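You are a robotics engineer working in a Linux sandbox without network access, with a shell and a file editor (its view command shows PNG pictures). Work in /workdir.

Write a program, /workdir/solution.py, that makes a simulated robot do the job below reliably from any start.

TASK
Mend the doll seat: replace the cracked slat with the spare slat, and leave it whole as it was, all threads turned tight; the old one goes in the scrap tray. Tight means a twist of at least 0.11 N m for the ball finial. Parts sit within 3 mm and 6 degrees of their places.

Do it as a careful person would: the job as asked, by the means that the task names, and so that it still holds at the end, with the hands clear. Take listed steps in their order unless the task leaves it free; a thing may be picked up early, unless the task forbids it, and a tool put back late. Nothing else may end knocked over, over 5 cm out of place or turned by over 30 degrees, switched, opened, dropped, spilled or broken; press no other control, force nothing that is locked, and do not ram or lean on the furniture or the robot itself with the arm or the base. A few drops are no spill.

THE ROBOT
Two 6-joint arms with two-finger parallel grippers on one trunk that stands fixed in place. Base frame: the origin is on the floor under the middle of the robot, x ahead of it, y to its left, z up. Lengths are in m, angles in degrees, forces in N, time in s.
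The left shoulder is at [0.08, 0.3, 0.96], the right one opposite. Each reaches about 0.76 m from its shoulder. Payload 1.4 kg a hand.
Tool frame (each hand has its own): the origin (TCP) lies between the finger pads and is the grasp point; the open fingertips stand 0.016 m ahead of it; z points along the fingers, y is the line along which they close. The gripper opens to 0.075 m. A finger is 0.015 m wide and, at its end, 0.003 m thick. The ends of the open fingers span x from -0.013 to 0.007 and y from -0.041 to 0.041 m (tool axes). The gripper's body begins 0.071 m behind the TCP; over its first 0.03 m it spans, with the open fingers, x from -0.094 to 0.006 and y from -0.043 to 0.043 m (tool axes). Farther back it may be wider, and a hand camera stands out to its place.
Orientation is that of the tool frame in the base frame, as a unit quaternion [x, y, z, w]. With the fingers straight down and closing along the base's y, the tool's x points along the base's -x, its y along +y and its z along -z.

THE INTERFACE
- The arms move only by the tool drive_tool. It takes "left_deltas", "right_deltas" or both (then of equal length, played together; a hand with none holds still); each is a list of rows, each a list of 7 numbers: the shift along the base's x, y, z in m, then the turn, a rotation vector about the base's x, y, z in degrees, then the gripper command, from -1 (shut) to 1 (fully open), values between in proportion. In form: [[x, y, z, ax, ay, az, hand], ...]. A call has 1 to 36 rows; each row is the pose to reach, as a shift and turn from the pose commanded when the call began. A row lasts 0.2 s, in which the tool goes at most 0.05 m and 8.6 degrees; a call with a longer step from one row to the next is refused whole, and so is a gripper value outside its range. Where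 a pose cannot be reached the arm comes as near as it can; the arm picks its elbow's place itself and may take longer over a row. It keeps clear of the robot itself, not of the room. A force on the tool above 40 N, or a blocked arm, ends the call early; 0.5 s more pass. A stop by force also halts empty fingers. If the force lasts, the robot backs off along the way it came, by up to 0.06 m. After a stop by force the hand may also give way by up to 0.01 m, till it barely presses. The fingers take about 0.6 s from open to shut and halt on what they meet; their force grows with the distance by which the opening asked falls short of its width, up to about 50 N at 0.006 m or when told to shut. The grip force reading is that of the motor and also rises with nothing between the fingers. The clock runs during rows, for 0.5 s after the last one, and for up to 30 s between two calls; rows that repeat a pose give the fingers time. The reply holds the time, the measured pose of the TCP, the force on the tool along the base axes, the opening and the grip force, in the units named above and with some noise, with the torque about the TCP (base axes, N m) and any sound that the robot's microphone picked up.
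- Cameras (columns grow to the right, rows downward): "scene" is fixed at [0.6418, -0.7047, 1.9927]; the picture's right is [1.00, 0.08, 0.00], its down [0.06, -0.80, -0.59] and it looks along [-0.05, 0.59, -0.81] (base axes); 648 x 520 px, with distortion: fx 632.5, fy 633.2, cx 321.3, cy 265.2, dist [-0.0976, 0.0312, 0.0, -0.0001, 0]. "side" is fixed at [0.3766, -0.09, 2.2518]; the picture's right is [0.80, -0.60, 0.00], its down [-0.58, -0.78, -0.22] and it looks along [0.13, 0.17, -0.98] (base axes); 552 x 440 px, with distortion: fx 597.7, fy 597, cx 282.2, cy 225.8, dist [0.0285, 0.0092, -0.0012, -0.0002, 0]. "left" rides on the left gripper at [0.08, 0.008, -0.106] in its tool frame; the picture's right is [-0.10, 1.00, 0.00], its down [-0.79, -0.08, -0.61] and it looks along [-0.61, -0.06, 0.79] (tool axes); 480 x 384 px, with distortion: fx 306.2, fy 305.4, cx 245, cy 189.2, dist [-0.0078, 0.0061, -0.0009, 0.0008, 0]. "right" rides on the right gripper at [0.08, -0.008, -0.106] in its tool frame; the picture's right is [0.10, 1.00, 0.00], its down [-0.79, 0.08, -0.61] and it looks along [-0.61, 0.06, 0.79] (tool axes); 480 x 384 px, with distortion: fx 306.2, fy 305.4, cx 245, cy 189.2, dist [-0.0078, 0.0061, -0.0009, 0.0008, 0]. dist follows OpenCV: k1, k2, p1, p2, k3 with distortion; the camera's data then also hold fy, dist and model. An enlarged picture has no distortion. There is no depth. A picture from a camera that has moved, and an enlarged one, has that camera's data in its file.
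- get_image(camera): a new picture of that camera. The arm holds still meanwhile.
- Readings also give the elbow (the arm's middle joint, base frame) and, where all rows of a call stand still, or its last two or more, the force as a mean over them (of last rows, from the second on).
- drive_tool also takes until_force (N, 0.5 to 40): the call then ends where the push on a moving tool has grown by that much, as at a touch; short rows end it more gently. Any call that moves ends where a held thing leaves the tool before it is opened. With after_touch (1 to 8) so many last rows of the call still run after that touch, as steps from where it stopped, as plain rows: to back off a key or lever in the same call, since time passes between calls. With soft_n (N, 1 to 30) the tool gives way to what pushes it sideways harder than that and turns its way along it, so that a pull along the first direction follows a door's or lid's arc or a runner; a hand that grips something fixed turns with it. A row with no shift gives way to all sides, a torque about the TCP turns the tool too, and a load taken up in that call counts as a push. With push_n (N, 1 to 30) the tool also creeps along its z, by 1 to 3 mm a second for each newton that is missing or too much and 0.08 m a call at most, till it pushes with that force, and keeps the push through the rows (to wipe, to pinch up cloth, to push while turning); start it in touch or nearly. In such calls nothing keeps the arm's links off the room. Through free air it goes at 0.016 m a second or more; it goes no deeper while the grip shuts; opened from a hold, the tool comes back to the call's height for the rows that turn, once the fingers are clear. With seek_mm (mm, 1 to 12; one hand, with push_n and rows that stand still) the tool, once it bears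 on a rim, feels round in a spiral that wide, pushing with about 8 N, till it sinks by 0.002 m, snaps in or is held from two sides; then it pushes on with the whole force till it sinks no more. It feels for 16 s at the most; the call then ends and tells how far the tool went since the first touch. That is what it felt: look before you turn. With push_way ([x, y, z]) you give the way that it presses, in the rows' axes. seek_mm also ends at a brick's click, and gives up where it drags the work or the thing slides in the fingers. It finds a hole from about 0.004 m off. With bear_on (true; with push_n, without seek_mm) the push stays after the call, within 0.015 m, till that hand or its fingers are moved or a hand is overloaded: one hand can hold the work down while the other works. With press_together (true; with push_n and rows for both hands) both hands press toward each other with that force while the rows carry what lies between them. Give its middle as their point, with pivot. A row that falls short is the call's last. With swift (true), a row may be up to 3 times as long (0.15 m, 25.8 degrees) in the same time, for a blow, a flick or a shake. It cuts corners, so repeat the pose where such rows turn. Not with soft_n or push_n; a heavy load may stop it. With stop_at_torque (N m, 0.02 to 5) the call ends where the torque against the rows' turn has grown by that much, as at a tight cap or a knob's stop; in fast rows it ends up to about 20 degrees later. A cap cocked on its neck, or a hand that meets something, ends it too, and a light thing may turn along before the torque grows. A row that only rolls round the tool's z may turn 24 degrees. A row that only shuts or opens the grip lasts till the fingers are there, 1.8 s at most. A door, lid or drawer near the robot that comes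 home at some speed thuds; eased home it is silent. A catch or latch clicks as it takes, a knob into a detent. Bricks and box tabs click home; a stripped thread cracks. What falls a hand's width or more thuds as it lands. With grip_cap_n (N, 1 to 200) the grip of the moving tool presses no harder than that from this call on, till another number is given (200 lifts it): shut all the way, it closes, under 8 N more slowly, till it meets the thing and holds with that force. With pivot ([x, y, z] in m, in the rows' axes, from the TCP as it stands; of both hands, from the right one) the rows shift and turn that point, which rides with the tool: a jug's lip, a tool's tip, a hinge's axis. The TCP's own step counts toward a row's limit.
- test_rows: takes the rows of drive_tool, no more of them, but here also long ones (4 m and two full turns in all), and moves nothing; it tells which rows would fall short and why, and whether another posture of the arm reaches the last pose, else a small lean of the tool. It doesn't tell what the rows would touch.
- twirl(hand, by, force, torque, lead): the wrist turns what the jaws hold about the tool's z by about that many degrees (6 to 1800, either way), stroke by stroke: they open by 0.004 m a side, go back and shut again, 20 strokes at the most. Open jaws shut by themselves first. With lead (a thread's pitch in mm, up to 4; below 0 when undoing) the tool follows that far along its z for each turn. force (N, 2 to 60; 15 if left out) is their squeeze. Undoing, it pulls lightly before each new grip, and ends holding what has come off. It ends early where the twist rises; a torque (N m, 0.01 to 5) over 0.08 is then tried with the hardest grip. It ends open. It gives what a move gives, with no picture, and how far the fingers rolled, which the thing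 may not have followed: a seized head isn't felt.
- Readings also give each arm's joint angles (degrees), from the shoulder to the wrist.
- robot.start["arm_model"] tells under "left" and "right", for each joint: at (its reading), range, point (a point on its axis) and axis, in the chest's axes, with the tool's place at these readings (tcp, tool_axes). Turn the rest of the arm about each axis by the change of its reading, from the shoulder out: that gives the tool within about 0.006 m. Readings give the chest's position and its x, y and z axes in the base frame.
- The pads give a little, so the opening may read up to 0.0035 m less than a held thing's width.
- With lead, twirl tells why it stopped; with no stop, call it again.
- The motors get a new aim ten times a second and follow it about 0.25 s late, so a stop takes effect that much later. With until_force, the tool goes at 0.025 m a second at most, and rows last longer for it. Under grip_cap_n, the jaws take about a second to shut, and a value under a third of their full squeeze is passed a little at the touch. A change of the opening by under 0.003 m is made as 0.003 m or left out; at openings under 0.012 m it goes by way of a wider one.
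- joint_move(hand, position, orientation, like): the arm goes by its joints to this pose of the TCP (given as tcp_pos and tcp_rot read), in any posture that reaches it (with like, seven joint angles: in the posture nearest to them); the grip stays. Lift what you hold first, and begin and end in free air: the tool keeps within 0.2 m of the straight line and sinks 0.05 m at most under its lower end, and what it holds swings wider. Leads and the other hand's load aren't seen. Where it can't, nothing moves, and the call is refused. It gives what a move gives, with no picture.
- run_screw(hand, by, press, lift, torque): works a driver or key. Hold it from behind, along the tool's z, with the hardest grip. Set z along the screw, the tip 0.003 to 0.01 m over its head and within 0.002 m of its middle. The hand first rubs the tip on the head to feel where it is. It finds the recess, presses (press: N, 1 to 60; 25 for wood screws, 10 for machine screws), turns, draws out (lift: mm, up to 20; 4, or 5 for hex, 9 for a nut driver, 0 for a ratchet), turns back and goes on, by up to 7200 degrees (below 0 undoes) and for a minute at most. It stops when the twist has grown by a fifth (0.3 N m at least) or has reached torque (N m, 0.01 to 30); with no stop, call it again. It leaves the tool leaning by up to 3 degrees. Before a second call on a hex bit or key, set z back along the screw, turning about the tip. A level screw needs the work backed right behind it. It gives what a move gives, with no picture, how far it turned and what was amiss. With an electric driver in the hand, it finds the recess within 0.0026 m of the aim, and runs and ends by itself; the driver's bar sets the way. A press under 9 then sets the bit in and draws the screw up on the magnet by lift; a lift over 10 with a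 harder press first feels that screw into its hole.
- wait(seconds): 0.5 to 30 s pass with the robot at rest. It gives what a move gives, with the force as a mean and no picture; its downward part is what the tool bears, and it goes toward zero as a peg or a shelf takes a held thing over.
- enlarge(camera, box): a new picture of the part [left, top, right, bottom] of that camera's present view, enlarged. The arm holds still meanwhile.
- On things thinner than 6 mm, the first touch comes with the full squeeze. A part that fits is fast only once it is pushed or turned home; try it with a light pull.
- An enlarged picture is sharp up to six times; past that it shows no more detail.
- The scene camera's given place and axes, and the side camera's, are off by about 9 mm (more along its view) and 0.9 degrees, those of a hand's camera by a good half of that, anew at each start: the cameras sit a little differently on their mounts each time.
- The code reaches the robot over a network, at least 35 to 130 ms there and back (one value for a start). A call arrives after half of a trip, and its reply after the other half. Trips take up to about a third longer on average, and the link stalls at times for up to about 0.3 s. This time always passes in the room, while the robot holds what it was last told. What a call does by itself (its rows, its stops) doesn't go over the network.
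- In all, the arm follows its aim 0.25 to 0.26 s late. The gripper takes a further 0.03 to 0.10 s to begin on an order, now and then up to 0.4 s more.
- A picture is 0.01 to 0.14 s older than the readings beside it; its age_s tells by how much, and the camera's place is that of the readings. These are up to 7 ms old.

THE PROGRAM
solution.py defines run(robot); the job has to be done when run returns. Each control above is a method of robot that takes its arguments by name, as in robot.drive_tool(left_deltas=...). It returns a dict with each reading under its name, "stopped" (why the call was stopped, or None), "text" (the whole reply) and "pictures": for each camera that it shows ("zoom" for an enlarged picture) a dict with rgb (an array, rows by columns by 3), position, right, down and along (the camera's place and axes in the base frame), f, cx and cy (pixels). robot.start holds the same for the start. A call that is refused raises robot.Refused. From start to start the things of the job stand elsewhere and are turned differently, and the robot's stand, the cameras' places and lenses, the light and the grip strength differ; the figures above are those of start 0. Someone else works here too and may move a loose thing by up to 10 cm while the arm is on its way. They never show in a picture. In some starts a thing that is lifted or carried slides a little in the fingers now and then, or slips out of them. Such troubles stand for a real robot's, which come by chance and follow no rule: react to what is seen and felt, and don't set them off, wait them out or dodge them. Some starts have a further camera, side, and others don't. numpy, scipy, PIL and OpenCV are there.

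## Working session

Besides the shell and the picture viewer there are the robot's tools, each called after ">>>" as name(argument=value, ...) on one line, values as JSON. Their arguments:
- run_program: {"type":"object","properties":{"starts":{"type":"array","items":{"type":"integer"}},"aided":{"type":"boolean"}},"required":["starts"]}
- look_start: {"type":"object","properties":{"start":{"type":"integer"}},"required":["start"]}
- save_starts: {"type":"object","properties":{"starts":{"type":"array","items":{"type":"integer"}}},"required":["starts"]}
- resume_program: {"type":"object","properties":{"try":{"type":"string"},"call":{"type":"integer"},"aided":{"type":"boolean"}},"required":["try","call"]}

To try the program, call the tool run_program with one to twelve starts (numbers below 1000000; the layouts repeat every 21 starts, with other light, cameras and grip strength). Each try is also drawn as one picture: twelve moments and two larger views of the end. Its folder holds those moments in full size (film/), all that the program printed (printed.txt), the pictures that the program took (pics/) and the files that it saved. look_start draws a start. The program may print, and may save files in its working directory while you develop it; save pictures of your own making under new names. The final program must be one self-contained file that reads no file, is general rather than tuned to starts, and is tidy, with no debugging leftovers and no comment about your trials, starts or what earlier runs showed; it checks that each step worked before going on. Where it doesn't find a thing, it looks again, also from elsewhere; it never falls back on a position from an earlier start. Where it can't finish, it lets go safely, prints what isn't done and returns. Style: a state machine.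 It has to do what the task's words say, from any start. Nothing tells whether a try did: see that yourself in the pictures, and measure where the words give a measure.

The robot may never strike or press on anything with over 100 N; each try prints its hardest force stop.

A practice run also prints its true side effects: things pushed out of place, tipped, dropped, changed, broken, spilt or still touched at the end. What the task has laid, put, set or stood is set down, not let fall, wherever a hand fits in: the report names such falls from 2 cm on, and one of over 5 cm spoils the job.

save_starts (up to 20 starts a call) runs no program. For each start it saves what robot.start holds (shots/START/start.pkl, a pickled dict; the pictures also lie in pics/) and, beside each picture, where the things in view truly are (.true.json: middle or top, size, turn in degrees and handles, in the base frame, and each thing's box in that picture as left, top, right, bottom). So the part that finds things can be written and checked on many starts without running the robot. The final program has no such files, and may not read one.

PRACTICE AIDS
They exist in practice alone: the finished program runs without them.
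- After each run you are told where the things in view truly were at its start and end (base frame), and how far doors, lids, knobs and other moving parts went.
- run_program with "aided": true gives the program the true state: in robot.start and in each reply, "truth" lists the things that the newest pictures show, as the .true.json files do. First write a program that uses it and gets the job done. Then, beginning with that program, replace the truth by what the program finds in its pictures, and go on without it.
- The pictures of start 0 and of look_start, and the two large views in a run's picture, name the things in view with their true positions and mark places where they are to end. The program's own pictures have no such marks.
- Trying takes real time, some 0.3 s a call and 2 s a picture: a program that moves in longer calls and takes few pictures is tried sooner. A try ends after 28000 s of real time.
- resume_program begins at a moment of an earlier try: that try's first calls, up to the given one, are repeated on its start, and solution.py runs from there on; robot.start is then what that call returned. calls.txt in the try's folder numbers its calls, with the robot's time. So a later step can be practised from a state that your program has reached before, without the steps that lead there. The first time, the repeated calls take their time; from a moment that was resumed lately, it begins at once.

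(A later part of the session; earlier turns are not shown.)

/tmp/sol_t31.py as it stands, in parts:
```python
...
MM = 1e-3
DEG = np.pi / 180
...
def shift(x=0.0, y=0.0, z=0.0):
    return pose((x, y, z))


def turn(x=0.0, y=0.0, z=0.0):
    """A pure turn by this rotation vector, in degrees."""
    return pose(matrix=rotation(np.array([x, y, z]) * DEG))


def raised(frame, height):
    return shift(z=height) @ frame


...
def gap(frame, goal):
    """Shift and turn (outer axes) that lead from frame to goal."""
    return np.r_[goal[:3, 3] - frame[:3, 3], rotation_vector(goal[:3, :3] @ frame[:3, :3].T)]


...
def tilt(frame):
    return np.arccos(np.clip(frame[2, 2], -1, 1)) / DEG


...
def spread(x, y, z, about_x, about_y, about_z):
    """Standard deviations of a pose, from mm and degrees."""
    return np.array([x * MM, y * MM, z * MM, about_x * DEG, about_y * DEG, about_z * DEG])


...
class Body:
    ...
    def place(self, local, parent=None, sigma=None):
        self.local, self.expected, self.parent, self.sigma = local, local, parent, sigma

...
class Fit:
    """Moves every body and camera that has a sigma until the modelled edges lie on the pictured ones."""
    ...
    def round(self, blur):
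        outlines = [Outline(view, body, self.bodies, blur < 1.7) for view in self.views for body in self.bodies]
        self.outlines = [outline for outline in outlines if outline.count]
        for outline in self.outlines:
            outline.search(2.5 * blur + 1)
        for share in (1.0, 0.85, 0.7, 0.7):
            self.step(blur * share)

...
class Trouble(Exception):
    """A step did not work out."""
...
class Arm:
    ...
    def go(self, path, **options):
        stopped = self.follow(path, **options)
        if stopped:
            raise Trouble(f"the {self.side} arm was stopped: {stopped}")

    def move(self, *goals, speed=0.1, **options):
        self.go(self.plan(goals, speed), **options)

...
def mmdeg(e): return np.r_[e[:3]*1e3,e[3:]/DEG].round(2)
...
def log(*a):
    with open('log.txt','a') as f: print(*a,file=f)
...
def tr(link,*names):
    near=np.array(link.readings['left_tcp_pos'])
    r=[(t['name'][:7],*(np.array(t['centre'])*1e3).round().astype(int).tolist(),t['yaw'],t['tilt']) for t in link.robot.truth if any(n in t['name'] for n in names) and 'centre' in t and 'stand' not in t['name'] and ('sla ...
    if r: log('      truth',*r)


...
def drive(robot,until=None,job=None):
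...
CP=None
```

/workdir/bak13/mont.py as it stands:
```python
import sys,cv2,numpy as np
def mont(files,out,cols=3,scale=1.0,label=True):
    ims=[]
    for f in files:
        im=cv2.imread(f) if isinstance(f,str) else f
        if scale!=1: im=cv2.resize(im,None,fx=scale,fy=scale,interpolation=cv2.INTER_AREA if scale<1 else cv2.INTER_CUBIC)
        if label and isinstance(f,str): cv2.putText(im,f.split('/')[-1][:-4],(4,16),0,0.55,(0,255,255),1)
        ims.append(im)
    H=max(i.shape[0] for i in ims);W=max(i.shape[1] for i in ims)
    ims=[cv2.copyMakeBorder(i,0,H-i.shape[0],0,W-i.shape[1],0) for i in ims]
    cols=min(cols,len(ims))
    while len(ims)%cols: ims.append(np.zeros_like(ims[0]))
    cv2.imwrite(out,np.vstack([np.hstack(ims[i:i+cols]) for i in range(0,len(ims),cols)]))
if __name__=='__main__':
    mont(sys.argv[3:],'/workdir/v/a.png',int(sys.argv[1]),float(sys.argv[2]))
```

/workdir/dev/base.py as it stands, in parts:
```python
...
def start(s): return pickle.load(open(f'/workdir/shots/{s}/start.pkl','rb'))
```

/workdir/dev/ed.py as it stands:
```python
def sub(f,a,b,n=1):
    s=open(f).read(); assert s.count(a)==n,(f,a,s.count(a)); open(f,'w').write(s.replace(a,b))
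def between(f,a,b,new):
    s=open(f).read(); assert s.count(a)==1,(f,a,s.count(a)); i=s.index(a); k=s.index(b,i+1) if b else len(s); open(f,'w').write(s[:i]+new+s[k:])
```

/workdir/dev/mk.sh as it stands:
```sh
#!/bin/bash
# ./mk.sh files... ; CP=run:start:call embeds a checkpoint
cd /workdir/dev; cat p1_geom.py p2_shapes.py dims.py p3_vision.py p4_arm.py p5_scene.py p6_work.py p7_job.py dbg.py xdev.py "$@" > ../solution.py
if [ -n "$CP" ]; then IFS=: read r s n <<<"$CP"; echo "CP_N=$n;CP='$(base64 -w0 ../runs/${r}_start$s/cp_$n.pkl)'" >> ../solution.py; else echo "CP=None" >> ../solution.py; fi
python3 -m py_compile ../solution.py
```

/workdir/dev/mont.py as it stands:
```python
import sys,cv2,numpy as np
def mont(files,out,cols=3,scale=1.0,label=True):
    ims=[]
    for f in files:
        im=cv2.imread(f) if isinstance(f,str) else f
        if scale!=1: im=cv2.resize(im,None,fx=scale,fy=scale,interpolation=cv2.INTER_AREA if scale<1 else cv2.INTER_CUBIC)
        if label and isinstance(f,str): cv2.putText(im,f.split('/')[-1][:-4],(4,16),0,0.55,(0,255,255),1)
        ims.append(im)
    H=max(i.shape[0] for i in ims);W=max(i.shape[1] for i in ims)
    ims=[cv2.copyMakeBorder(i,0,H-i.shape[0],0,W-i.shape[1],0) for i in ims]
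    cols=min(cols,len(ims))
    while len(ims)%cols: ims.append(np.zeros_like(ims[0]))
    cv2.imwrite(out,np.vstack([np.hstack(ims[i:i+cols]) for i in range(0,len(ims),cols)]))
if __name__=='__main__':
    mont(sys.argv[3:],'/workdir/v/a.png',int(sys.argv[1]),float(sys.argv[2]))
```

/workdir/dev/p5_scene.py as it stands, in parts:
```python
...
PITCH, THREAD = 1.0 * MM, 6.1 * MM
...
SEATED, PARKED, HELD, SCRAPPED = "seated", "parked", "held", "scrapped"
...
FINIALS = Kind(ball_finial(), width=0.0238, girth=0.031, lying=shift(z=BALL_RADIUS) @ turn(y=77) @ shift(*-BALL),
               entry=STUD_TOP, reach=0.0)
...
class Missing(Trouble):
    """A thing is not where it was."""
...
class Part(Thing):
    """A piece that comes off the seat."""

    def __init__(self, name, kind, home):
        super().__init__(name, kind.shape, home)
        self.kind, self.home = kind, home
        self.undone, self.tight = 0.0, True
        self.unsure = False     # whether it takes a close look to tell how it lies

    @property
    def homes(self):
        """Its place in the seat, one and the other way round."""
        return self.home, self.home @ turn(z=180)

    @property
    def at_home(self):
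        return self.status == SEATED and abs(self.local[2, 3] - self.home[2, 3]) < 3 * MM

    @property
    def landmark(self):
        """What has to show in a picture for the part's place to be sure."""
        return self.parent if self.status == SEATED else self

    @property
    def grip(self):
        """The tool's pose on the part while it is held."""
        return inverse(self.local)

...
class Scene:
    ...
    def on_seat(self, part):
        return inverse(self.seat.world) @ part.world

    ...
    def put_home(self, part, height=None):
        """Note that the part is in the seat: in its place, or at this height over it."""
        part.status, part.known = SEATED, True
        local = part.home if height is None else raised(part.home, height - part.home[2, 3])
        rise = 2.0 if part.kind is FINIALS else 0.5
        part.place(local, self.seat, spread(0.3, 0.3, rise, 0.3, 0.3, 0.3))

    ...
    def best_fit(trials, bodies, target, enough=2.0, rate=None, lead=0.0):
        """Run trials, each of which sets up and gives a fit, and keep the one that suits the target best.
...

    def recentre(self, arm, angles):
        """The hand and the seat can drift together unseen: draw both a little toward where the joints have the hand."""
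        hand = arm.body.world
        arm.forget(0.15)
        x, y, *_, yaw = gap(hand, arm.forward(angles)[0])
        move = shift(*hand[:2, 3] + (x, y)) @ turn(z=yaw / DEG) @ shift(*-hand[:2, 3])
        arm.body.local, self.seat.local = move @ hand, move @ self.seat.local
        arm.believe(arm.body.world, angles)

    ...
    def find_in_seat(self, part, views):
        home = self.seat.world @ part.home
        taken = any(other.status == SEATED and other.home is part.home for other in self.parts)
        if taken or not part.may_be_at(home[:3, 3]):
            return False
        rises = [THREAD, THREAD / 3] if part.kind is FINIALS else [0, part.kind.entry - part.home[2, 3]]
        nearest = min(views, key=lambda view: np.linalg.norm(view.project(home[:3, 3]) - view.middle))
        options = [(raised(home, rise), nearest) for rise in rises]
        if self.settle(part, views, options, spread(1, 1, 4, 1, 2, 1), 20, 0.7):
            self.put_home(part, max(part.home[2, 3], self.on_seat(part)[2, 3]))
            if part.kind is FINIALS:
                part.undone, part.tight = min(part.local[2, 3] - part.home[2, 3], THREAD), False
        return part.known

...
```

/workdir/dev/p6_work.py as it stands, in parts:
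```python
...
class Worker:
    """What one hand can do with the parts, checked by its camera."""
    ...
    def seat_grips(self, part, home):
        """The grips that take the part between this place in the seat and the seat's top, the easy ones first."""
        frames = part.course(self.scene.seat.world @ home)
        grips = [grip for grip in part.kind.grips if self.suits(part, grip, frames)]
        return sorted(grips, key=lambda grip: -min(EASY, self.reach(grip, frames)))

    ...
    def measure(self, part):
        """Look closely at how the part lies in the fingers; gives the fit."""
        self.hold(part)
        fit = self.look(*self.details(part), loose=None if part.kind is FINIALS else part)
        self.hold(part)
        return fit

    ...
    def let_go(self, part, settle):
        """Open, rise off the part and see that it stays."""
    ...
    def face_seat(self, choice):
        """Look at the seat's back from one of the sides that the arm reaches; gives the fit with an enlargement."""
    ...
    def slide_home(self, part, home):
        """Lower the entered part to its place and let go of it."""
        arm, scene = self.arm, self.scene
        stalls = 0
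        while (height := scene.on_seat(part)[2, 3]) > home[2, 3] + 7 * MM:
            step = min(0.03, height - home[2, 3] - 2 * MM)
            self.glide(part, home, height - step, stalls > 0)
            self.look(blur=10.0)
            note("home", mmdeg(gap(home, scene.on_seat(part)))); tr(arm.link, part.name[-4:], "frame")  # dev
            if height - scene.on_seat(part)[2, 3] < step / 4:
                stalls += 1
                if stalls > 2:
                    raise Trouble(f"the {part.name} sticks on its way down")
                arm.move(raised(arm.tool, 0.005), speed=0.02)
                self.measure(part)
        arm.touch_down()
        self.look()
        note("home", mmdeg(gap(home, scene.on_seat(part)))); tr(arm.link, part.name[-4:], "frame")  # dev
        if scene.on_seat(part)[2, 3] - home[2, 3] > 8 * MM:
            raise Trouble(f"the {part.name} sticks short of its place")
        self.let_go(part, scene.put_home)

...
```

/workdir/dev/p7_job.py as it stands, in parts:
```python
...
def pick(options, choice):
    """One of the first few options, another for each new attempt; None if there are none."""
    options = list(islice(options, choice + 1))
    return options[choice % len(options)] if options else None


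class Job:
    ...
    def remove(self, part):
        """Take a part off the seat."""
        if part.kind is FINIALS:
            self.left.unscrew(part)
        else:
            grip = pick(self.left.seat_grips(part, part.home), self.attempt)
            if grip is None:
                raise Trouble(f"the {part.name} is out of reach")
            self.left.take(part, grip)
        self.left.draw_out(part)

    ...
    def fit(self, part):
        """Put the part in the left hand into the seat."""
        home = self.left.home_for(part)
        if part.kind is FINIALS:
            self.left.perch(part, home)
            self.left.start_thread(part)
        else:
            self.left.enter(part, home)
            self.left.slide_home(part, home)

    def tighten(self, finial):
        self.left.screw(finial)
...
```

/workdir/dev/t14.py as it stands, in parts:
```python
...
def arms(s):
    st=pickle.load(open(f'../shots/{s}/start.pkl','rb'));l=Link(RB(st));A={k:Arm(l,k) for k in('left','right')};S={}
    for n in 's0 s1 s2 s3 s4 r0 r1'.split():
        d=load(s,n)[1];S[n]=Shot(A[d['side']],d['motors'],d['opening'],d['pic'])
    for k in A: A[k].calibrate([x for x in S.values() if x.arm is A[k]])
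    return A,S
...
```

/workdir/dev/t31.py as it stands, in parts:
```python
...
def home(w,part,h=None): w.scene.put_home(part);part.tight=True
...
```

```bash
cd /workdir/dev; python3 - <<'E'
from ed import *
sub('p5_scene.py','''    @property
    def at_home(self):''','''    @property
    def lodgings(self):
        """The poses in the seat, level or askew, in which it may come to rest when it is let go."""
        if self.kind is FINIALS:
            return [raised(self.home, rise) for rise in (THREAD, THREAD / 3)]
        rises = np.arange(0, self.kind.entry - self.home[2, 3] + 4 * MM, 11.4 * MM)
        return [raised(self.home, (one + other) / 2) @ turn(y=(one - other) / (2 * self.kind.reach) / DEG)
                for one, other in product(rises, rises) if abs(one - other) < 0.036]

    @property
    def at_home(self):''')
sub('p5_scene.py','''        rises = [THREAD, THREAD / 3] if part.kind is FINIALS else [0, part.kind.entry - part.home[2, 3]]
''','')
sub('p5_scene.py','options = [(raised(home, rise), nearest) for rise in rises]','options = [(self.seat.world @ frame, nearest) for frame in part.lodgings]')
sub('p5_scene.py','''    def recentre(self, arm, angles):''','''    def gauge(self, bar, fit):
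        """Note how far down in the seat these pictures show a slat or the rail."""
        def trial(frame):
            bar.place(frame, self.seat, spread(1, 1, 3, 1, 2, 1))
            return Fit(fit.views, fit.bodies, 9.0)

        trials = [partial(trial, frame) for frame in bar.lodgings]
        _, found, expected = self.best_fit(trials, fit.free, [bar], 0.85)
        note("gauge", bar.name, found, expected, mmdeg(gap(bar.home, bar.local))); tr(self.arms[0].link, bar.name[-4:], "back")  # dev
        if found < 0.5 * expected:
            raise Missing(bar, "in its place")
        if bar.local[2, 3] - bar.home[2, 3] > 3.5 * MM:
            raise Trouble(f"the {bar.name} has stuck short of its place")
        self.put_home(bar)

    def recentre(self, arm, angles):''')
sub('p7_job.py','''            self.left.slide_home(part, home)
''','''            self.left.slide_home(part, home)
            self.scene.gauge(part, self.left.face_seat(self.attempt))
''')
sub('p7_job.py','grip = pick(self.left.seat_grips(part, part.home), self.attempt)','grip = pick(self.left.seat_grips(part, part.home), self.attempt)')
sub('p6_work.py','''                stalls += 1
                if stalls > 2:
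                    raise Trouble(f"the {part.name} sticks on its way down")
                arm.move(raised(arm.tool, 0.005), speed=0.02)
                self.measure(part)
''','''                stalls += 1
                arm.move(raised(arm.tool, 0.005), speed=0.02)
                self.measure(part)
                note("stall", mmdeg(gap(home, scene.on_seat(part))))  # dev
                if stalls > 2 or tilt(scene.on_seat(part)) > 8:
                    raise Trouble(f"the {part.name} sticks on its way down")
''')
E
cat > e30.py <<'E'
class Forced(Exception): pass
BAD={};FORCE=[False];SKIP=[False]
_note=note
def note(*a):
    _note(*a)
    if a[0]=='rigid' and FORCE[0]: FORCE[0]=False;raise Forced()
_enter,_slide,_stop=Worker.enter,Worker.slide_home,stop_here
def enter(self,part,home):
    k=part.kind;lead=k.lead;mode=BAD.pop(part.name,None)
    if mode:
        k.lead=lead@shift(.062)@turn(z=2.4)@shift(-.062);FORCE[0]=True;SKIP[0]=mode=='letgo';log('BAD ENTRY',mode)
    try: _enter(self,part,home)
    except Forced: pass
    finally: k.lead=lead;FORCE[0]=False
def slide(self,part,home):
    if SKIP[0]: SKIP[0]=False;return self.let_go(part,self.scene.put_home)
    _slide(self,part,home)
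def stop_here(job,step):
    if SHORT and job.cracked and job.cracked.status==SCRAPPED and job.scene.rail.at_home and not job.upset:
        job.left.face_seat(0);log('END',*[(t['name'][:7],round(t['centre'][2]*1e3),t['tilt']) for t in job.link.robot.truth if 'centre' in t]);print('rail home');return True
    return _stop(job,step)
Worker.enter,Worker.slide_home=enter,slide
SHORT=True;PLAN=None
def run(robot):
    if PLAN is None and not CP:
        r=np.random.default_rng(int(abs(sum(robot.start['pictures']['scene']['position']))*1e5))
        o=["park top rail","park top slat","park top rail","fit spare slat","fit top slat","fit top rail","park middle slat"]
        DROPS.append((o[r.integers(len(o))],1,float(r.uniform(.35,.9))))
        BAD[["spare slat","top slat"][r.integers(2)]]=['letgo','push'][r.integers(2)]
        print(DROPS,BAD)
    drive(robot)
E
./mk.sh e30.py
```

```text
(no output)
```

>>> run_program(starts=[78,79,80,81,82,83,84,85], aided=true)

```text
start 78: the program ran to its end; ended at 1705 s after 1183 calls; force stops 0; side effects: none; picture: runs/072_start78/film.png
truly, at the start (base frame, m): doll seat frame middle [0.485, 0.122, 0.815], turned -7.0 degrees; spare slat middle [0.275, 0.286, 0.746], turned -52.0 degrees; back slat middle [0.493, 0.18, 0.835], turned -7.0 degrees; back slat middle [0.493, 0.18, 0.869], turned -7.0 degrees; top rail middle [0.493, 0.18, 0.903], turned -7.0 degrees; ball finial middle [0.421, 0.189, 0.916], turned -7.0 degrees; ball finial middle [0.564, 0.171, 0.916], turned -7.0 degrees; cracked slat middle [0.493, 0.18, 0.801], turned -7.0 degrees; scrap top [0.76, -0.163, 0.724], turned -45.0 degrees; slat stand middle [0.298, 0.304, 0.73], turned -52.0 degrees; scrap tray middle [0.76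, -0.163, 0.737], turned -45.0 degrees
truly, at the end (base frame, m): doll seat frame middle [0.508, 0.117, 0.815], turned -13.0 degrees; spare slat middle [0.521, 0.174, 0.801], turned -13.0 degrees; back slat middle [0.522, 0.175, 0.835], turned -13.0 degrees; back slat middle [0.521, 0.175, 0.869], turned -13.0 degrees; top rail middle [0.512, 0.235, 0.731], turned -14.0 degrees; ball finial middle [0.291, 0.414, 0.744], turned 61.0 degrees; ball finial middle [0.564, 0.278, 0.735], turned -57.0 degrees; cracked slat middle [0.771, -0.154, 0.728], turned 101.0 degrees; scrap top [0.759, -0.159, 0.724], turned -44.0 degrees; slat stand middle [0.299, 0.305, 0.73], turned -52.0 degrees
[('park top rail', 1, 0.44166523476716096)] {'spare slat': 'push'}
park: the left arm was stopped: the held thing left the tool (injected)
fit: the spare slat sticks on its way down
fetch: the top rail is out of reach
fetch: the top rail is out of reach
fetch: the top rail is out of reach
fetch: the top rail is out of reach
fetch: the top rail is out of reach
Not done: the top rail is not in its place; the right finial is not in its place; the left finial is not in its place; the right finial is not tight; the left finial is not tight

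start 79: the program ran to its end; ended at 1698 s after 1093 calls; force stops 0; side effects: none; picture: runs/072_start79/film.png
truly, at the start (base frame, m): doll seat frame middle [0.429, 0.099, 0.815], turned -64.0 degrees; spare slat middle [0.22, 0.299, 0.746], turned -38.0 degrees; back slat middle [0.482, 0.125, 0.835], turned -64.0 degrees; back slat middle [0.482, 0.125, 0.869], turned -64.0 degrees; top rail middle [0.482, 0.125, 0.903], turned -64.0 degrees; ball finial middle [0.45, 0.19, 0.916], turned -64.0 degrees; ball finial middle [0.514, 0.061, 0.916], turned -64.0 degrees; cracked slat middle [0.482, 0.125, 0.801], turned -64.0 degrees; scrap top [0.709, -0.148, 0.724], turned -77.0 degrees; slat stand middle [0.238, 0.322, 0.73], turned -38.0 degrees; scrap tray middle [0.709, -0.148, 0.737], turned -77.0 degrees
truly, at the end (base frame, m): doll seat frame middle [0.424, 0.105, 0.815], turned -63.0 degrees; spare slat middle [0.477, 0.132, 0.801], turned -63.0 degrees; back slat middle [0.477, 0.132, 0.835], turned -63.0 degrees; back slat middle [0.476, 0.133, 0.869], turned -63.0 degrees; top rail middle [0.707, -0.151, 0.744], turned -58.0 degrees; ball finial middle [0.499, 0.362, 0.735], turned -17.0 degrees; ball finial middle [0.459, 0.539, 0.735], turned -3.0 degrees; cracked slat middle [0.715, -0.157, 0.728], turned 102.0 degrees; scrap top [0.708, -0.149, 0.724], turned -77.0 degrees; slat stand middle [0.238, 0.323, 0.73], turned -38.0 degrees
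[('fit top rail', 1, 0.580948628612119)] {'top slat': 'push'}
fit: the left arm was stopped: the held thing left the tool (injected)
hand_over: the top rail is not to be seen
hand_over: the top rail is not to be seen
hand_over: the top rail is not to be seen
hand_over: the top rail is not to be seen
hand_over: the top rail is not to be seen
Not done: the top rail is not in its place; the right finial is not in its place; the left finial is not in its place; the right finial is not tight; the left finial is not tight

start 80: the program ran to its end; ended at 1579 s after 916 calls; force stops 0; side effects: none; picture: runs/072_start80/film.png
truly, at the start (base frame, m): doll seat frame middle [0.468, 0.306, 0.815], turned -86.0 degrees; spare slat middle [0.21, 0.453, 0.746], turned -46.0 degrees; back slat middle [0.527, 0.311, 0.835], turned -86.0 degrees; back slat middle [0.527, 0.311, 0.869], turned -86.0 degrees; top rail middle [0.527, 0.311, 0.903], turned -86.0 degrees; ball finial middle [0.521, 0.382, 0.916], turned -86.0 degrees; ball finial middle [0.532, 0.239, 0.916], turned -86.0 degrees; cracked slat middle [0.527, 0.311, 0.801], turned -86.0 degrees; scrap top [0.654, 0.015, 0.724], turned -67.0 degrees; slat stand middle [0.231, 0.474, 0.73], turned -46.0 degrees; scrap tray middle [0.654, 0.015, 0.737], turned -67.0 degrees
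truly, at the end (base frame, m): doll seat frame middle [0.449, 0.309, 0.815], turned -75.0 degrees; spare slat middle [0.328, 0.574, 0.74], turned -140.0 degrees; back slat middle [0.392, 0.568, 0.724], turned -48.0 degrees; back slat middle [0.417, 0.595, 0.73], turned -46.0 degrees; top rail middle [0.438, 0.613, 0.736], turned -46.0 degrees; ball finial middle [0.532, 0.521, 0.735], turned -35.0 degrees; ball finial middle [0.339, 0.452, 0.744], turned -36.0 degrees; cracked slat middle [0.668, 0.009, 0.728], turned 113.0 degrees; scrap top [0.651, 0.014, 0.724], turned -66.0 degrees; slat stand middle [0.231, 0.475, 0.73], turned -46.0 degrees
[('fit spare slat', 1, 0.7657966528573739)] {'top slat': 'letgo'}
fit: the left arm was stopped: the held thing left the tool (injected)
fetch: the left hand finds nothing to rest on
fetch: the spare slat is not to be seen
fetch: the left hand finds nothing to rest on
fetch: the spare slat is not to be seen
park: there is no room for the spare slat
park: there is no room for the spare slat
park: there is no room for the spare slat
park: there is no room for the spare slat
park: there is no room for the spare slat
park: there is no room for the spare slat
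Not done: the middle slat is not in its place; the top slat is not in its place; the top rail is not in its place; the right finial is not in its place; the left finial is not in its place; the spare slat is not in its place; the right finial is not tight; the left finial is not tight

start 81: the program ran to its end; ended at 1681 s after 920 calls; force stops 0; side effects: none; picture: runs/072_start81/film.png
truly, at the start (base frame, m): doll seat frame middle [0.388, 0.084, 0.815], turned 18.0 degrees; spare slat middle [0.2, 0.285, 0.746], turned -48.0 degrees; back slat middle [0.37, 0.14, 0.835], turned 18.0 degrees; back slat middle [0.37, 0.14, 0.869], turned 18.0 degrees; top rail middle [0.37, 0.14, 0.903], turned 18.0 degrees; ball finial middle [0.301, 0.118, 0.916], turned 18.0 degrees; ball finial middle [0.438, 0.162, 0.916], turned 18.0 degrees; cracked slat middle [0.37, 0.14, 0.801], turned 18.0 degrees; scrap top [0.585, -0.113, 0.724], turned -55.0 degrees; slat stand middle [0.222, 0.305, 0.73], turned -48.0 degrees; scrap tray middle [0.585, -0.113, 0.737], turned -55.0 degrees
truly, at the end (base frame, m): doll seat frame middle [0.387, 0.085, 0.815], turned 21.0 degrees; spare slat middle [0.2, 0.285, 0.746], turned -48.0 degrees; back slat middle [0.363, 0.286, 0.735], turned -12.0 degrees; back slat middle [0.401, 0.409, 0.737], turned -49.0 degrees; top rail middle [0.438, 0.439, 0.736], turned -49.0 degrees; ball finial middle [0.488, 0.295, 0.735], turned 73.0 degrees; ball finial middle [0.476, 0.477, 0.735], turned 91.0 degrees; cracked slat middle [0.366, 0.14, 0.801], turned 21.0 degrees; scrap top [0.585, -0.113, 0.724], turned -55.0 degrees; slat stand middle [0.222, 0.305, 0.73], turned -48.0 degrees; scrap tray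 middle [0.585, -0.113, 0.737], turned -55.0 degrees
[('park middle slat', 1, 0.6642731511133118)] {'spare slat': 'push'}
park: the left arm was stopped: the held thing left the tool (injected)
remove: the middle slat is not between the fingers
remove: the middle slat is not between the fingers
remove: the middle slat is not between the fingers
remove: the middle slat is not between the fingers
remove: the middle slat is not between the fingers
Not done: the cracked slat is not in the scrap tray; the top slat is not in its place; the top rail is not in its place; the right finial is not in its place; the left finial is not in its place; the spare slat is not in its place; the right finial is not tight; the left finial is not tight

start 82: the program ran to its end; ended at 1804 s after 969 calls; force stops 0; side effects: none; picture: runs/072_start82/film.png
truly, at the start (base frame, m): doll seat frame middle [0.513, 0.309, 0.815], turned 12.0 degrees; spare slat middle [0.216, 0.444, 0.746], turned -63.0 degrees; back slat middle [0.501, 0.367, 0.835], turned 12.0 degrees; back slat middle [0.501, 0.367, 0.869], turned 12.0 degrees; top rail middle [0.501, 0.367, 0.903], turned 12.0 degrees; ball finial middle [0.43, 0.352, 0.916], turned 12.0 degrees; ball finial middle [0.571, 0.382, 0.916], turned 12.0 degrees; cracked slat middle [0.501, 0.367, 0.801], turned 12.0 degrees; scrap top [0.61, -0.006, 0.724], turned -46.0 degrees; slat stand middle [0.243, 0.457, 0.73], turned -63.0 degrees; scrap tray middle [0.61, -0.006, 0.737], turned -46.0 degrees
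truly, at the end (base frame, m): doll seat frame middle [0.507, 0.313, 0.815], turned 11.0 degrees; spare slat middle [0.216, 0.444, 0.746], turned -63.0 degrees; back slat middle [0.468, 0.447, 0.724], turned -27.0 degrees; back slat middle [0.449, 0.526, 0.73], turned -61.0 degrees; top rail middle [0.48, 0.531, 0.736], turned -63.0 degrees; ball finial middle [0.337, 0.405, 0.744], turned 134.0 degrees; ball finial middle [0.572, 0.5, 0.735], turned -25.0 degrees; cracked slat middle [0.496, 0.37, 0.801], turned 11.0 degrees; scrap top [0.61, -0.006, 0.724], turned -46.0 degrees; slat stand middle [0.243, 0.457, 0.73], turned -63.0 degrees
[('park middle slat', 1, 0.568763230888925)] {'top slat': 'letgo'}
park: the left arm was stopped: the held thing left the tool (injected)
remove: the middle slat is not between the fingers
remove: the middle slat is not between the fingers
remove: the middle slat is not between the fingers
remove: the middle slat is not between the fingers
remove: the middle slat is not between the fingers
Not done: the cracked slat is not in the scrap tray; the top slat is not in its place; the top rail is not in its place; the right finial is not in its place; the left finial is not in its place; the spare slat is not in its place; the right finial is not tight; the left finial is not tight

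start 83: the program ran to its end; ended at 1954 s after 1416 calls; force stops 0; side effects: none; picture: runs/072_start83/film.png
truly, at the start (base frame, m): doll seat frame middle [0.44, 0.114, 0.815], turned -101.0 degrees; spare slat middle [0.315, 0.363, 0.746], turned -49.0 degrees; back slat middle [0.498, 0.102, 0.835], turned -101.0 degrees; back slat middle [0.498, 0.102, 0.869], turned -101.0 degrees; top rail middle [0.498, 0.102, 0.903], turned -101.0 degrees; ball finial middle [0.512, 0.173, 0.916], turned -101.0 degrees; ball finial middle [0.484, 0.032, 0.916], turned -101.0 degrees; cracked slat middle [0.498, 0.102, 0.801], turned -101.0 degrees; scrap top [0.704, -0.069, 0.724], turned -26.0 degrees; slat stand middle [0.337, 0.383, 0.73], turned -49.0 degrees; scrap tray middle [0.704, -0.069, 0.737], turned -26.0 degrees
truly, at the end (base frame, m): doll seat frame middle [0.39, 0.122, 0.815], turned -73.0 degrees; spare slat middle [0.446, 0.138, 0.801], turned -73.0 degrees; back slat middle [0.446, 0.138, 0.835], turned -73.0 degrees; back slat middle [0.446, 0.138, 0.869], turned -73.0 degrees; top rail middle [0.446, 0.138, 0.903], turned -73.0 degrees; ball finial middle [0.444, 0.356, 0.744], turned 0.0 degrees; ball finial middle [0.595, 0.375, 0.735], turned -23.0 degrees; cracked slat middle [0.707, -0.065, 0.728], turned 107.0 degrees; scrap top [0.702, -0.07, 0.724], turned -26.0 degrees; slat stand middle [0.338, 0.384, 0.73], turned -49.0 degrees
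[('park top rail', 1, 0.645824652641402)] {'top slat': 'letgo'}
park: the left arm was stopped: the held thing left the tool (injected)
park: the top slat is not to be seen
fit: the top slat has stuck short of its place
rail home

start 84: the program ran to its end; ended at 1691 s after 907 calls; force stops 0; side effects: none; picture: runs/072_start84/film.png
truly, at the start (base frame, m): doll seat frame middle [0.509, 0.222, 0.815], turned 30.0 degrees; spare slat middle [0.203, 0.344, 0.746], turned -63.0 degrees; back slat middle [0.479, 0.273, 0.835], turned 30.0 degrees; back slat middle [0.479, 0.273, 0.869], turned 30.0 degrees; top rail middle [0.479, 0.273, 0.903], turned 30.0 degrees; ball finial middle [0.417, 0.237, 0.916], turned 30.0 degrees; ball finial middle [0.542, 0.309, 0.916], turned 30.0 degrees; cracked slat middle [0.479, 0.273, 0.801], turned 30.0 degrees; scrap top [0.683, -0.094, 0.724], turned -41.0 degrees; slat stand middle [0.23, 0.358, 0.73], turned -63.0 degrees; scrap tray middle [0.683, -0.094, 0.737], turned -41.0 degrees
truly, at the end (base frame, m): doll seat frame middle [0.525, 0.242, 0.815], turned 43.0 degrees; spare slat middle [0.203, 0.344, 0.746], turned -63.0 degrees; back slat middle [0.408, 0.345, 0.73], turned -51.0 degrees; back slat middle [0.444, 0.423, 0.724], turned -60.0 degrees; top rail middle [0.451, 0.468, 0.736], turned -64.0 degrees; ball finial middle [0.5, 0.517, 0.735], turned 150.0 degrees; ball finial middle [0.529, 0.46, 0.735], turned 17.0 degrees; cracked slat middle [0.485, 0.285, 0.801], turned 43.0 degrees; scrap top [0.683, -0.094, 0.724], turned -41.0 degrees; slat stand middle [0.23, 0.358, 0.73], turned -63.0 degrees
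[('park middle slat', 1, 0.6943160220207925)] {'spare slat': 'push'}
park: the left arm was stopped: the held thing left the tool (injected)
remove: the middle slat is not between the fingers
remove: the middle slat is not between the fingers
remove: the middle slat is not between the fingers
remove: the middle slat is not between the fingers
remove: the middle slat is not between the fingers
Not done: the cracked slat is not in the scrap tray; the top slat is not in its place; the top rail is not in its place; the right finial is not in its place; the left finial is not in its place; the spare slat is not in its place; the right finial is not tight; the left finial is not tight

start 85: the program ran to its end; ended at 1505 s after 908 calls; force stops 0; side effects: none; picture: runs/072_start85/film.png
truly, at the start (base frame, m): doll seat frame middle [0.433, 0.063, 0.815], turned -55.0 degrees; spare slat middle [0.231, 0.272, 0.746], turned -38.0 degrees; back slat middle [0.481, 0.097, 0.835], turned -55.0 degrees; back slat middle [0.481, 0.097, 0.869], turned -55.0 degrees; top rail middle [0.481, 0.097, 0.903], turned -55.0 degrees; ball finial middle [0.44, 0.156, 0.916], turned -55.0 degrees; ball finial middle [0.523, 0.038, 0.916], turned -55.0 degrees; cracked slat middle [0.481, 0.097, 0.801], turned -55.0 degrees; scrap top [0.652, -0.16, 0.724], turned -47.0 degrees; slat stand middle [0.249, 0.296, 0.73], turned -38.0 degrees; scrap tray middle [0.652, -0.16, 0.737], turned -47.0 degrees
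truly, at the end (base frame, m): doll seat frame middle [0.425, 0.073, 0.815], turned -56.0 degrees; spare slat middle [0.321, 0.433, 0.749], turned 26.0 degrees; back slat middle [0.399, 0.44, 0.737], turned -43.0 degrees; back slat middle [0.433, 0.469, 0.737], turned -39.0 degrees; top rail middle [0.495, 0.283, 0.736], turned -46.0 degrees; ball finial middle [0.512, 0.34, 0.735], turned -7.0 degrees; ball finial middle [0.48, 0.513, 0.735], turned -25.0 degrees; cracked slat middle [0.651, -0.154, 0.728], turned -78.0 degrees; scrap top [0.651, -0.16, 0.724], turned -47.0 degrees; slat stand middle [0.25, 0.297, 0.73], turned -38.0 degrees; scrap tray middle [0.651, -0.16, 0.737], turned -47.0 degrees
[('park top rail', 1, 0.5722588311484923)] {'spare slat': 'letgo'}
park: the left arm was stopped: the held thing left the tool (injected)
fit: the spare slat is not in its place
park: there is no room for the spare slat
park: there is no room for the spare slat
park: there is no room for the spare slat
park: there is no room for the spare slat
park: there is no room for the spare slat
park: there is no room for the spare slat
Not done: the middle slat is not in its place; the top slat is not in its place; the top rail is not in its place; the right finial is not in its place; the left finial is not in its place; the spare slat is not in its place; the right finial is not tight; the left finial is not tight
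```

```bash
cd /workdir/dev; cp final.py ../solution.py; for s in 81 82 84; do echo == $s; grep -n -A14 "^DROP" ../runs/072_start$s/log.txt | cut -c1-230 | grep -v "look#" | head -12; done; cat fm.py pm.py
```

```text
== 81
299:DROP ('park middle slat', 1, 0.6642731511133118) middle slat [350. 132. 949.] [  2. 166.  29.]
300-   REPLY 443 stopped the held thing left the tool (injected)
301-   REPLY 443 heard thud
302-TROUBLE 791.2 park Trouble('the left arm was stopped: the held thing left the tool (injected)') ['park', 'set_down', 'travel', 'fly', 'go']
303-## cp 444 recover  t=791.2
304-## cp 453 search middle slat t=806.0
305-## cp 506 shots t=888.2
306-      truth ('back sl', 363, 286, 735, -12.0, 89)
307-888 find middle slat 146 174 7 [371. 140. 785.] 0 22
308-## cp 506 remove middle slat t=888.2
311-926 align [ 1.25 -1.96 -3.56  0.02 -0.38 -0.24]
313-929 align [ 0.63 -1.65  0.56 -0.26 -0.48 -0.21]
== 82
330:DROP ('park middle slat', 1, 0.568763230888925) middle slat [480. 364. 951.] [-56.  74.  37.]
331-   REPLY 483 stopped the held thing left the tool (injected)
332-   REPLY 483 heard thud
333-TROUBLE 886.0 park Trouble('the left arm was stopped: the held thing left the tool (injected)') ['park', 'set_down', 'travel', 'fly', 'go']
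334-## cp 484 recover  t=886.0
335-## cp 493 search middle slat t=901.8
336-## cp 546 shots t=987.5
337-      truth ('back sl', 468, 447, 724, -27.0, 90) ('back sl', 449, 526, 730, -61.0, 63)
338-988 find middle slat 119 135 11 [497. 369. 785.] 0 11
339-## cp 546 remove middle slat t=987.5
342-1025 align [ 0.9  -1.7  -6.56  0.03 -0.03  0.23]
344-1027 align [ 1.18  0.43 -0.29 -0.06 -0.02 -0.15]
== 84
301:DROP ('park middle slat', 1, 0.6943160220207925) middle slat [471. 274. 949.] [-82. 109.  25.]
302-   REPLY 438 stopped the held thing left the tool (injected)
303-   REPLY 438 heard thud
304-TROUBLE 801.7 park Trouble('the left arm was stopped: the held thing left the tool (injected)') ['park', 'set_down', 'travel', 'fly', 'go']
305-## cp 439 recover  t=801.7
306-## cp 448 search middle slat t=817.1
307-## cp 501 shots t=900.9
308-      truth ('back sl', 408, 345, 730, -51.0, 77) ('back sl', 444, 423, 724, -60.0, 90)
309-901 find middle slat 103 114 9 [490. 290. 785.] 0 44
310-## cp 501 remove middle slat t=900.9
313-938 align [-0.37  0.67 -5.89  0.06  0.02  0.59]
315-941 align [-0.33  0.68  0.72  0.06  0.34 -0.4 ]
# fm.py run cols frames...  (first 480 px of each frame unless suffixed +)
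import sys,cv2,glob;sys.path.insert(0,'/workdir/dev')
from mont import mont
ims=[]
for n in sys.argv[3:]:
    im=cv2.imread(f'/workdir/runs/{sys.argv[1]}/f{int(n.strip("+")):04d}.jpg')
    for k in range(im.shape[1]//480 if n.endswith('+') else 1):
        i=im[:,480*k:480*k+480].copy();cv2.putText(i,n,(4,16),0,.55,(0,255,255),1);ims.append(i)
mont(ims,'/workdir/v/a.png',int(sys.argv[2]))
# pm.py run cols calls...  raw pictures of a clean run
import sys,cv2,glob;sys.path.insert(0,'/workdir/dev')
from mont import mont
ims=[]
for n in sys.argv[3:]:
    f=glob.glob(f'/workdir/runs/{sys.argv[1]}/pics/{int(n):03d}_*.png')[0];i=cv2.resize(cv2.imread(f),(480,384))[:300].copy();cv2.putText(i,n,(4,16),0,.55,(0,255,255),1);ims.append(i)
mont(ims,'/workdir/v/a.png',int(sys.argv[2]))
```

```bash
cd /workdir/dev; grep -A75 "^DROP" ../runs/072_start79/log.txt | cut -c1-200 | grep -v "align" | head -50
```

```text
DROP ('fit top rail', 1, 0.580948628612119) top rail [398. 518. 767.] [  58. -114.  188.]
   REPLY 869 stopped the held thing left the tool (injected)
   REPLY 869 heard thud
TROUBLE 1302.3 fit Trouble('the left arm was stopped: the held thing left the tool (injected)') ['fit', 'enter', 'enter', 'travel', 'fly', 'go']
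## cp 870 recover  t=1302.3
## cp 879 search top rail t=1319.1
## cp 932 shots t=1401.7
      truth ('top rai', 540, 485, 731, -18.0, 90) ('cracked', 719, -157, 728, 104.0, 90)
1402 find top rail 392 421 11 [546. 503. 732.] 90 -18
## cp 932 fetch top rail t=1401.7
1402 fetch by left [-68.27   9.44   7.   -89.44 -11.77  11.77]
      look#937 [-0.3  0.1  0.   1.9 -1.1  2.6] seat [479. 134.] -63 tray:39/43 toprai:47/48 rightf:9/14
      look#939 [-0.4  0.1 -0.1  1.9 -1.2  2.7] seat [479. 134.] -63 tray:14/16 toprai:67/71 rightf:22/28 leftfi:38/38
      look#946 [-0.3  0.2 -0.   2.  -1.   2.8] seat [479. 134.] -63 tray:13/17 toprai:70/71 rightf:25/30 leftfi:37/37
      look#948 [-0.3  0.1 -0.   2.  -1.2  2.8] seat [479. 134.] -63 tray:2/4 toprai:61/65 rightf:32/33 leftfi:40/40
      look#955 [-0.2  0.2 -0.   2.  -1.   2.8] seat [479. 134.] -63 tray:7/8 toprai:64/67 rightf:31/33 leftfi:38/38
1453 sink 2.9 of 12.0
1454 sink 0.9 of 12.0
      look#960 [-0.2  0.2  0.   2.  -1.1  2.7] seat [479. 134.] -63 tray:8/8 toprai:23/25 rightf:29/32 leftfi:37/37
      look#964 [-0.2  0.2  0.   2.  -1.1  2.7] seat [479. 134.] -63 tray:14/17 toprai:108/113 rightf:25/29 leftfi:87/87
## cp 964 hand_over top rail t=1458.8
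      look#969 [-0.3  0.4 -0.2  2.  -1.2  2.7] seat [479. 134.] -63 tray:8/9 toprai:105/106
      look#973 [-0.5  0.2 -0.3 -1.4  0.6  0.6] seat [479. 134.] -63 toprai:105/105
      look#975 [-0.5  0.2 -0.2 -1.5  0.5  0.6] seat [479. 134.] -63 toprai:168/168
      look#977 [-0.5  0.1 -0.1 -1.6  0.5  0.6] seat [479. 134.] -63 toprai:48/50
      look#979 [-0.5  0.1 -0.1 -1.6  0.5  0.6] seat [479. 134.] -63 toprai:47/48
      look#981 [-0.5  0.1 -0.1 -1.6  0.5  0.7] seat [479. 134.] -63 toprai:44/45
      look#988 [-0.5  0.1 -0.1 -1.6  0.5  0.7] seat [479. 134.] -63 toprai:155/161
## cp 988 hand_over top rail t=1494.0
      look#993 [-0.4 -0.1 -0.3 -1.2  0.7  0.7] seat [479. 134.] -63 tray:34/36 toprai:99/237
      look#997 [-0.3  0.4 -0.2  2.  -1.2  2.7] seat [479. 134.] -63 tray:64/82 toprai:0/49
TROUBLE 1509.3 hand_over Missing('the top rail is not to be seen') ['hand_over', 'take_over', 'look', 'look']
## cp 997 recover  t=1509.3
## cp 1002 hand_over top rail t=1520.1
      look#1007 [-0.4 -0.1 -0.3 -1.2  0.7  0.6] seat [479. 134.] -63 tray:49/50 toprai:100/237
      look#1011 [-0.3  0.1  0.1  1.6 -0.9  2.3] seat [478. 134.] -63 seat:1/7 tray:47/113 toprai:10/68
TROUBLE 1533.3 hand_over Missing('the top rail is not to be seen') ['hand_over', 'take_over', 'look', 'look']
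## cp 1011 recover  t=1533.3
## cp 1016 hand_over top rail t=1544.2
      look#1021 [-0.4 -0.1 -0.3 -1.2  0.7  0.6] seat [479. 134.] -63 tray:51/51 toprai:98/233
      look#1025 [-0.3  0.1  0.1  1.6 -0.9  2.3] seat [479. 134.] -62 seat:1/8 tray:47/117 toprai:16/75
TROUBLE 1557.2 hand_over Missing('the top rail is not to be seen') ['hand_over', 'take_over', 'look', 'look']
## cp 1025 recover  t=1557.2
## cp 1030 hand_over top rail t=1568.4
      look#1035 [-0.4 -0.  -0.2 -1.3  0.7  0.7] seat [479. 134.] -63 tray:51/53 toprai:101/237
      look#1039 [-0.3  0.1  0.1  1.6 -0.9  2.3] seat [478. 133.] -63 seat:1/12 tray:47/118 toprai:16/81
TROUBLE 1581.2 hand_over Missing('the top rail is not to be seen') ['hand_over', 'take_over', 'look', 'look']
## cp 1039 recover  t=1581.2
## cp 1044 hand_over top rail t=1592.3
      look#1049 [-0.4 -0.  -0.  -1.5  0.7  0.6] seat [479. 134.] -63 tray:47/50 toprai:98/236
```

```bash
cd /workdir/dev; python3 fm.py 072_start79 3 969 975 981 988 993 997
```

```text
(no output)
```

View /workdir/v/a.png

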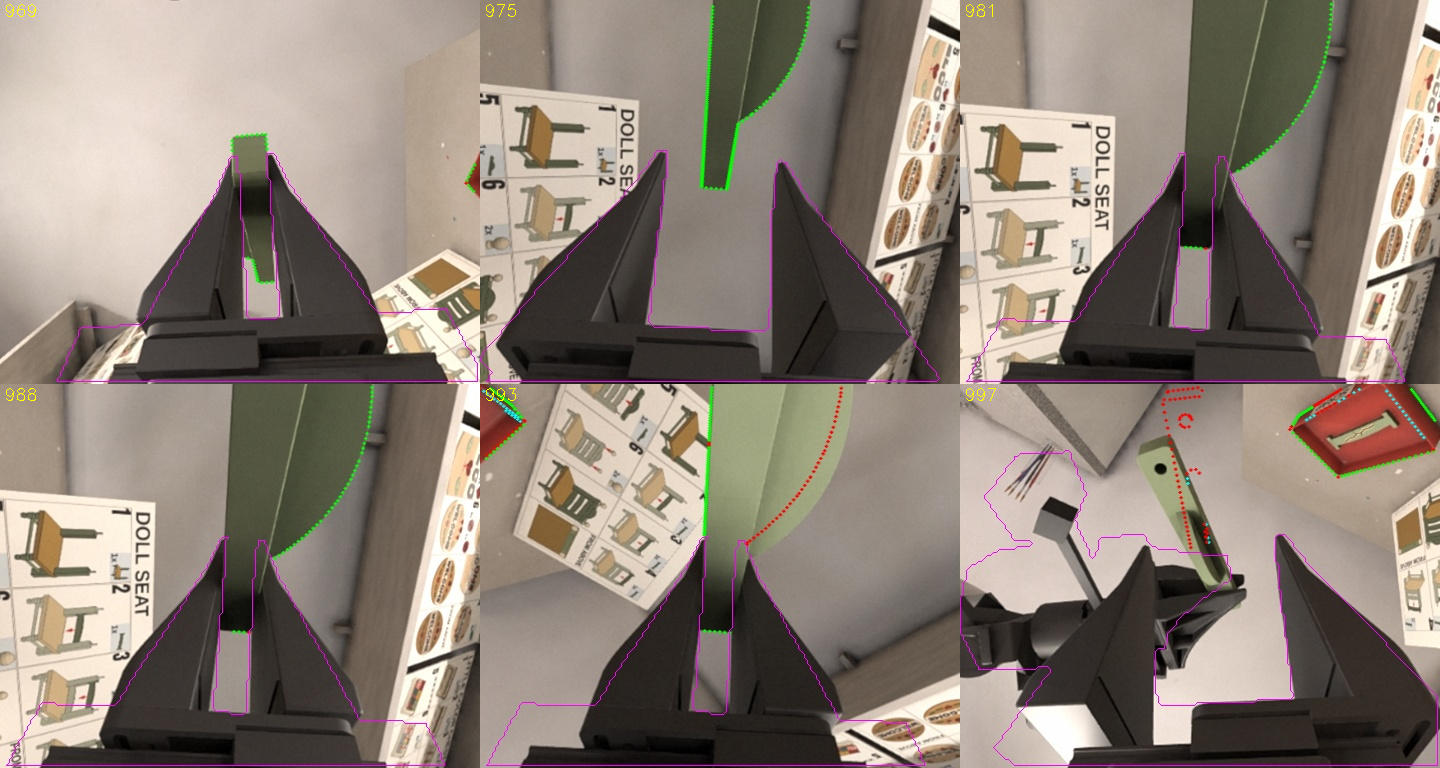

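```bash
cd /workdir/dev; cat t70.py; sed -n '/^def material_maps/,/^class View/p' p3_vision.py | head -60; grep -n "^def \|^class " p3_vision.py; ls ../runs/072_start79/pics | sed -n '/^99[0-9]/p' | head; sed -n '989,997p' ../runs/072_start79/calls.txt
```

```text
import sys;A=sys.argv[1:];sys.argv=sys.argv[:1]
exec(open('t25.py').read())
import glob,os
from mont import mont
os.chdir('/tmp')
def replay(n,run='070_start57'):
    j=load(f'/workdir/runs/{run}/cp_{n}.pkl');ang,op,pic,truth=pickle.load(open(f'/workdir/runs/{run}/look_{n}.pkl','rb'))
    arm=j.left.arm;arm.shoot=lambda box=None:Shot(arm,ang,op,pic)
    return j,arm
def show(*a): pass
if __name__=='__main__':
  ims=[]
  for n in map(int,A):
    j,arm=replay(n);before=arm.tool
    fit=j.left.look()
    sp=j.scene.spare
    print(n,mmdeg(gap(before,arm.tool)),'tool z',round(arm.tool[2,3]*1e3,1),fit.support(j.scene.stand),fit.support(sp),round(fit.score(),1),round(fit.score([sp]),1),j.left.focus.name,mmdeg(gap(np.eye(4),sp.local)))
    ims.append(draw(fit,fit.views[0],2)[:560])
  mont(ims,'/workdir/v/a.png',2)
5:class Body:
23:def clearance(movers, obstacles, least=0.04):
38:def ramp(values, low, high):
42:def chroma(rgb):
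47:class View:
124:def read_image(image, pixels):
128:class Outline:
232:class Fit:
282:def marks(root, bodies):
297:def guesses(view, root, bodies, others, allowed, count):
323:def ball_guesses(view, others, radius, height, allowed, count):
347:def blemish(view, slat):
993_left.json
993_left.png
996_left.json
996_left.png
989 1499.4 s drive_tool
990 1500.2 s joint_move
991 1500.3 s get_image
992 1500.9 s enlarge
993 1501.0 s enlarge
994 1503.3 s drive_tool
995 1508.5 s drive_tool
996 1509.3 s joint_move
997 1509.4 s get_image
```

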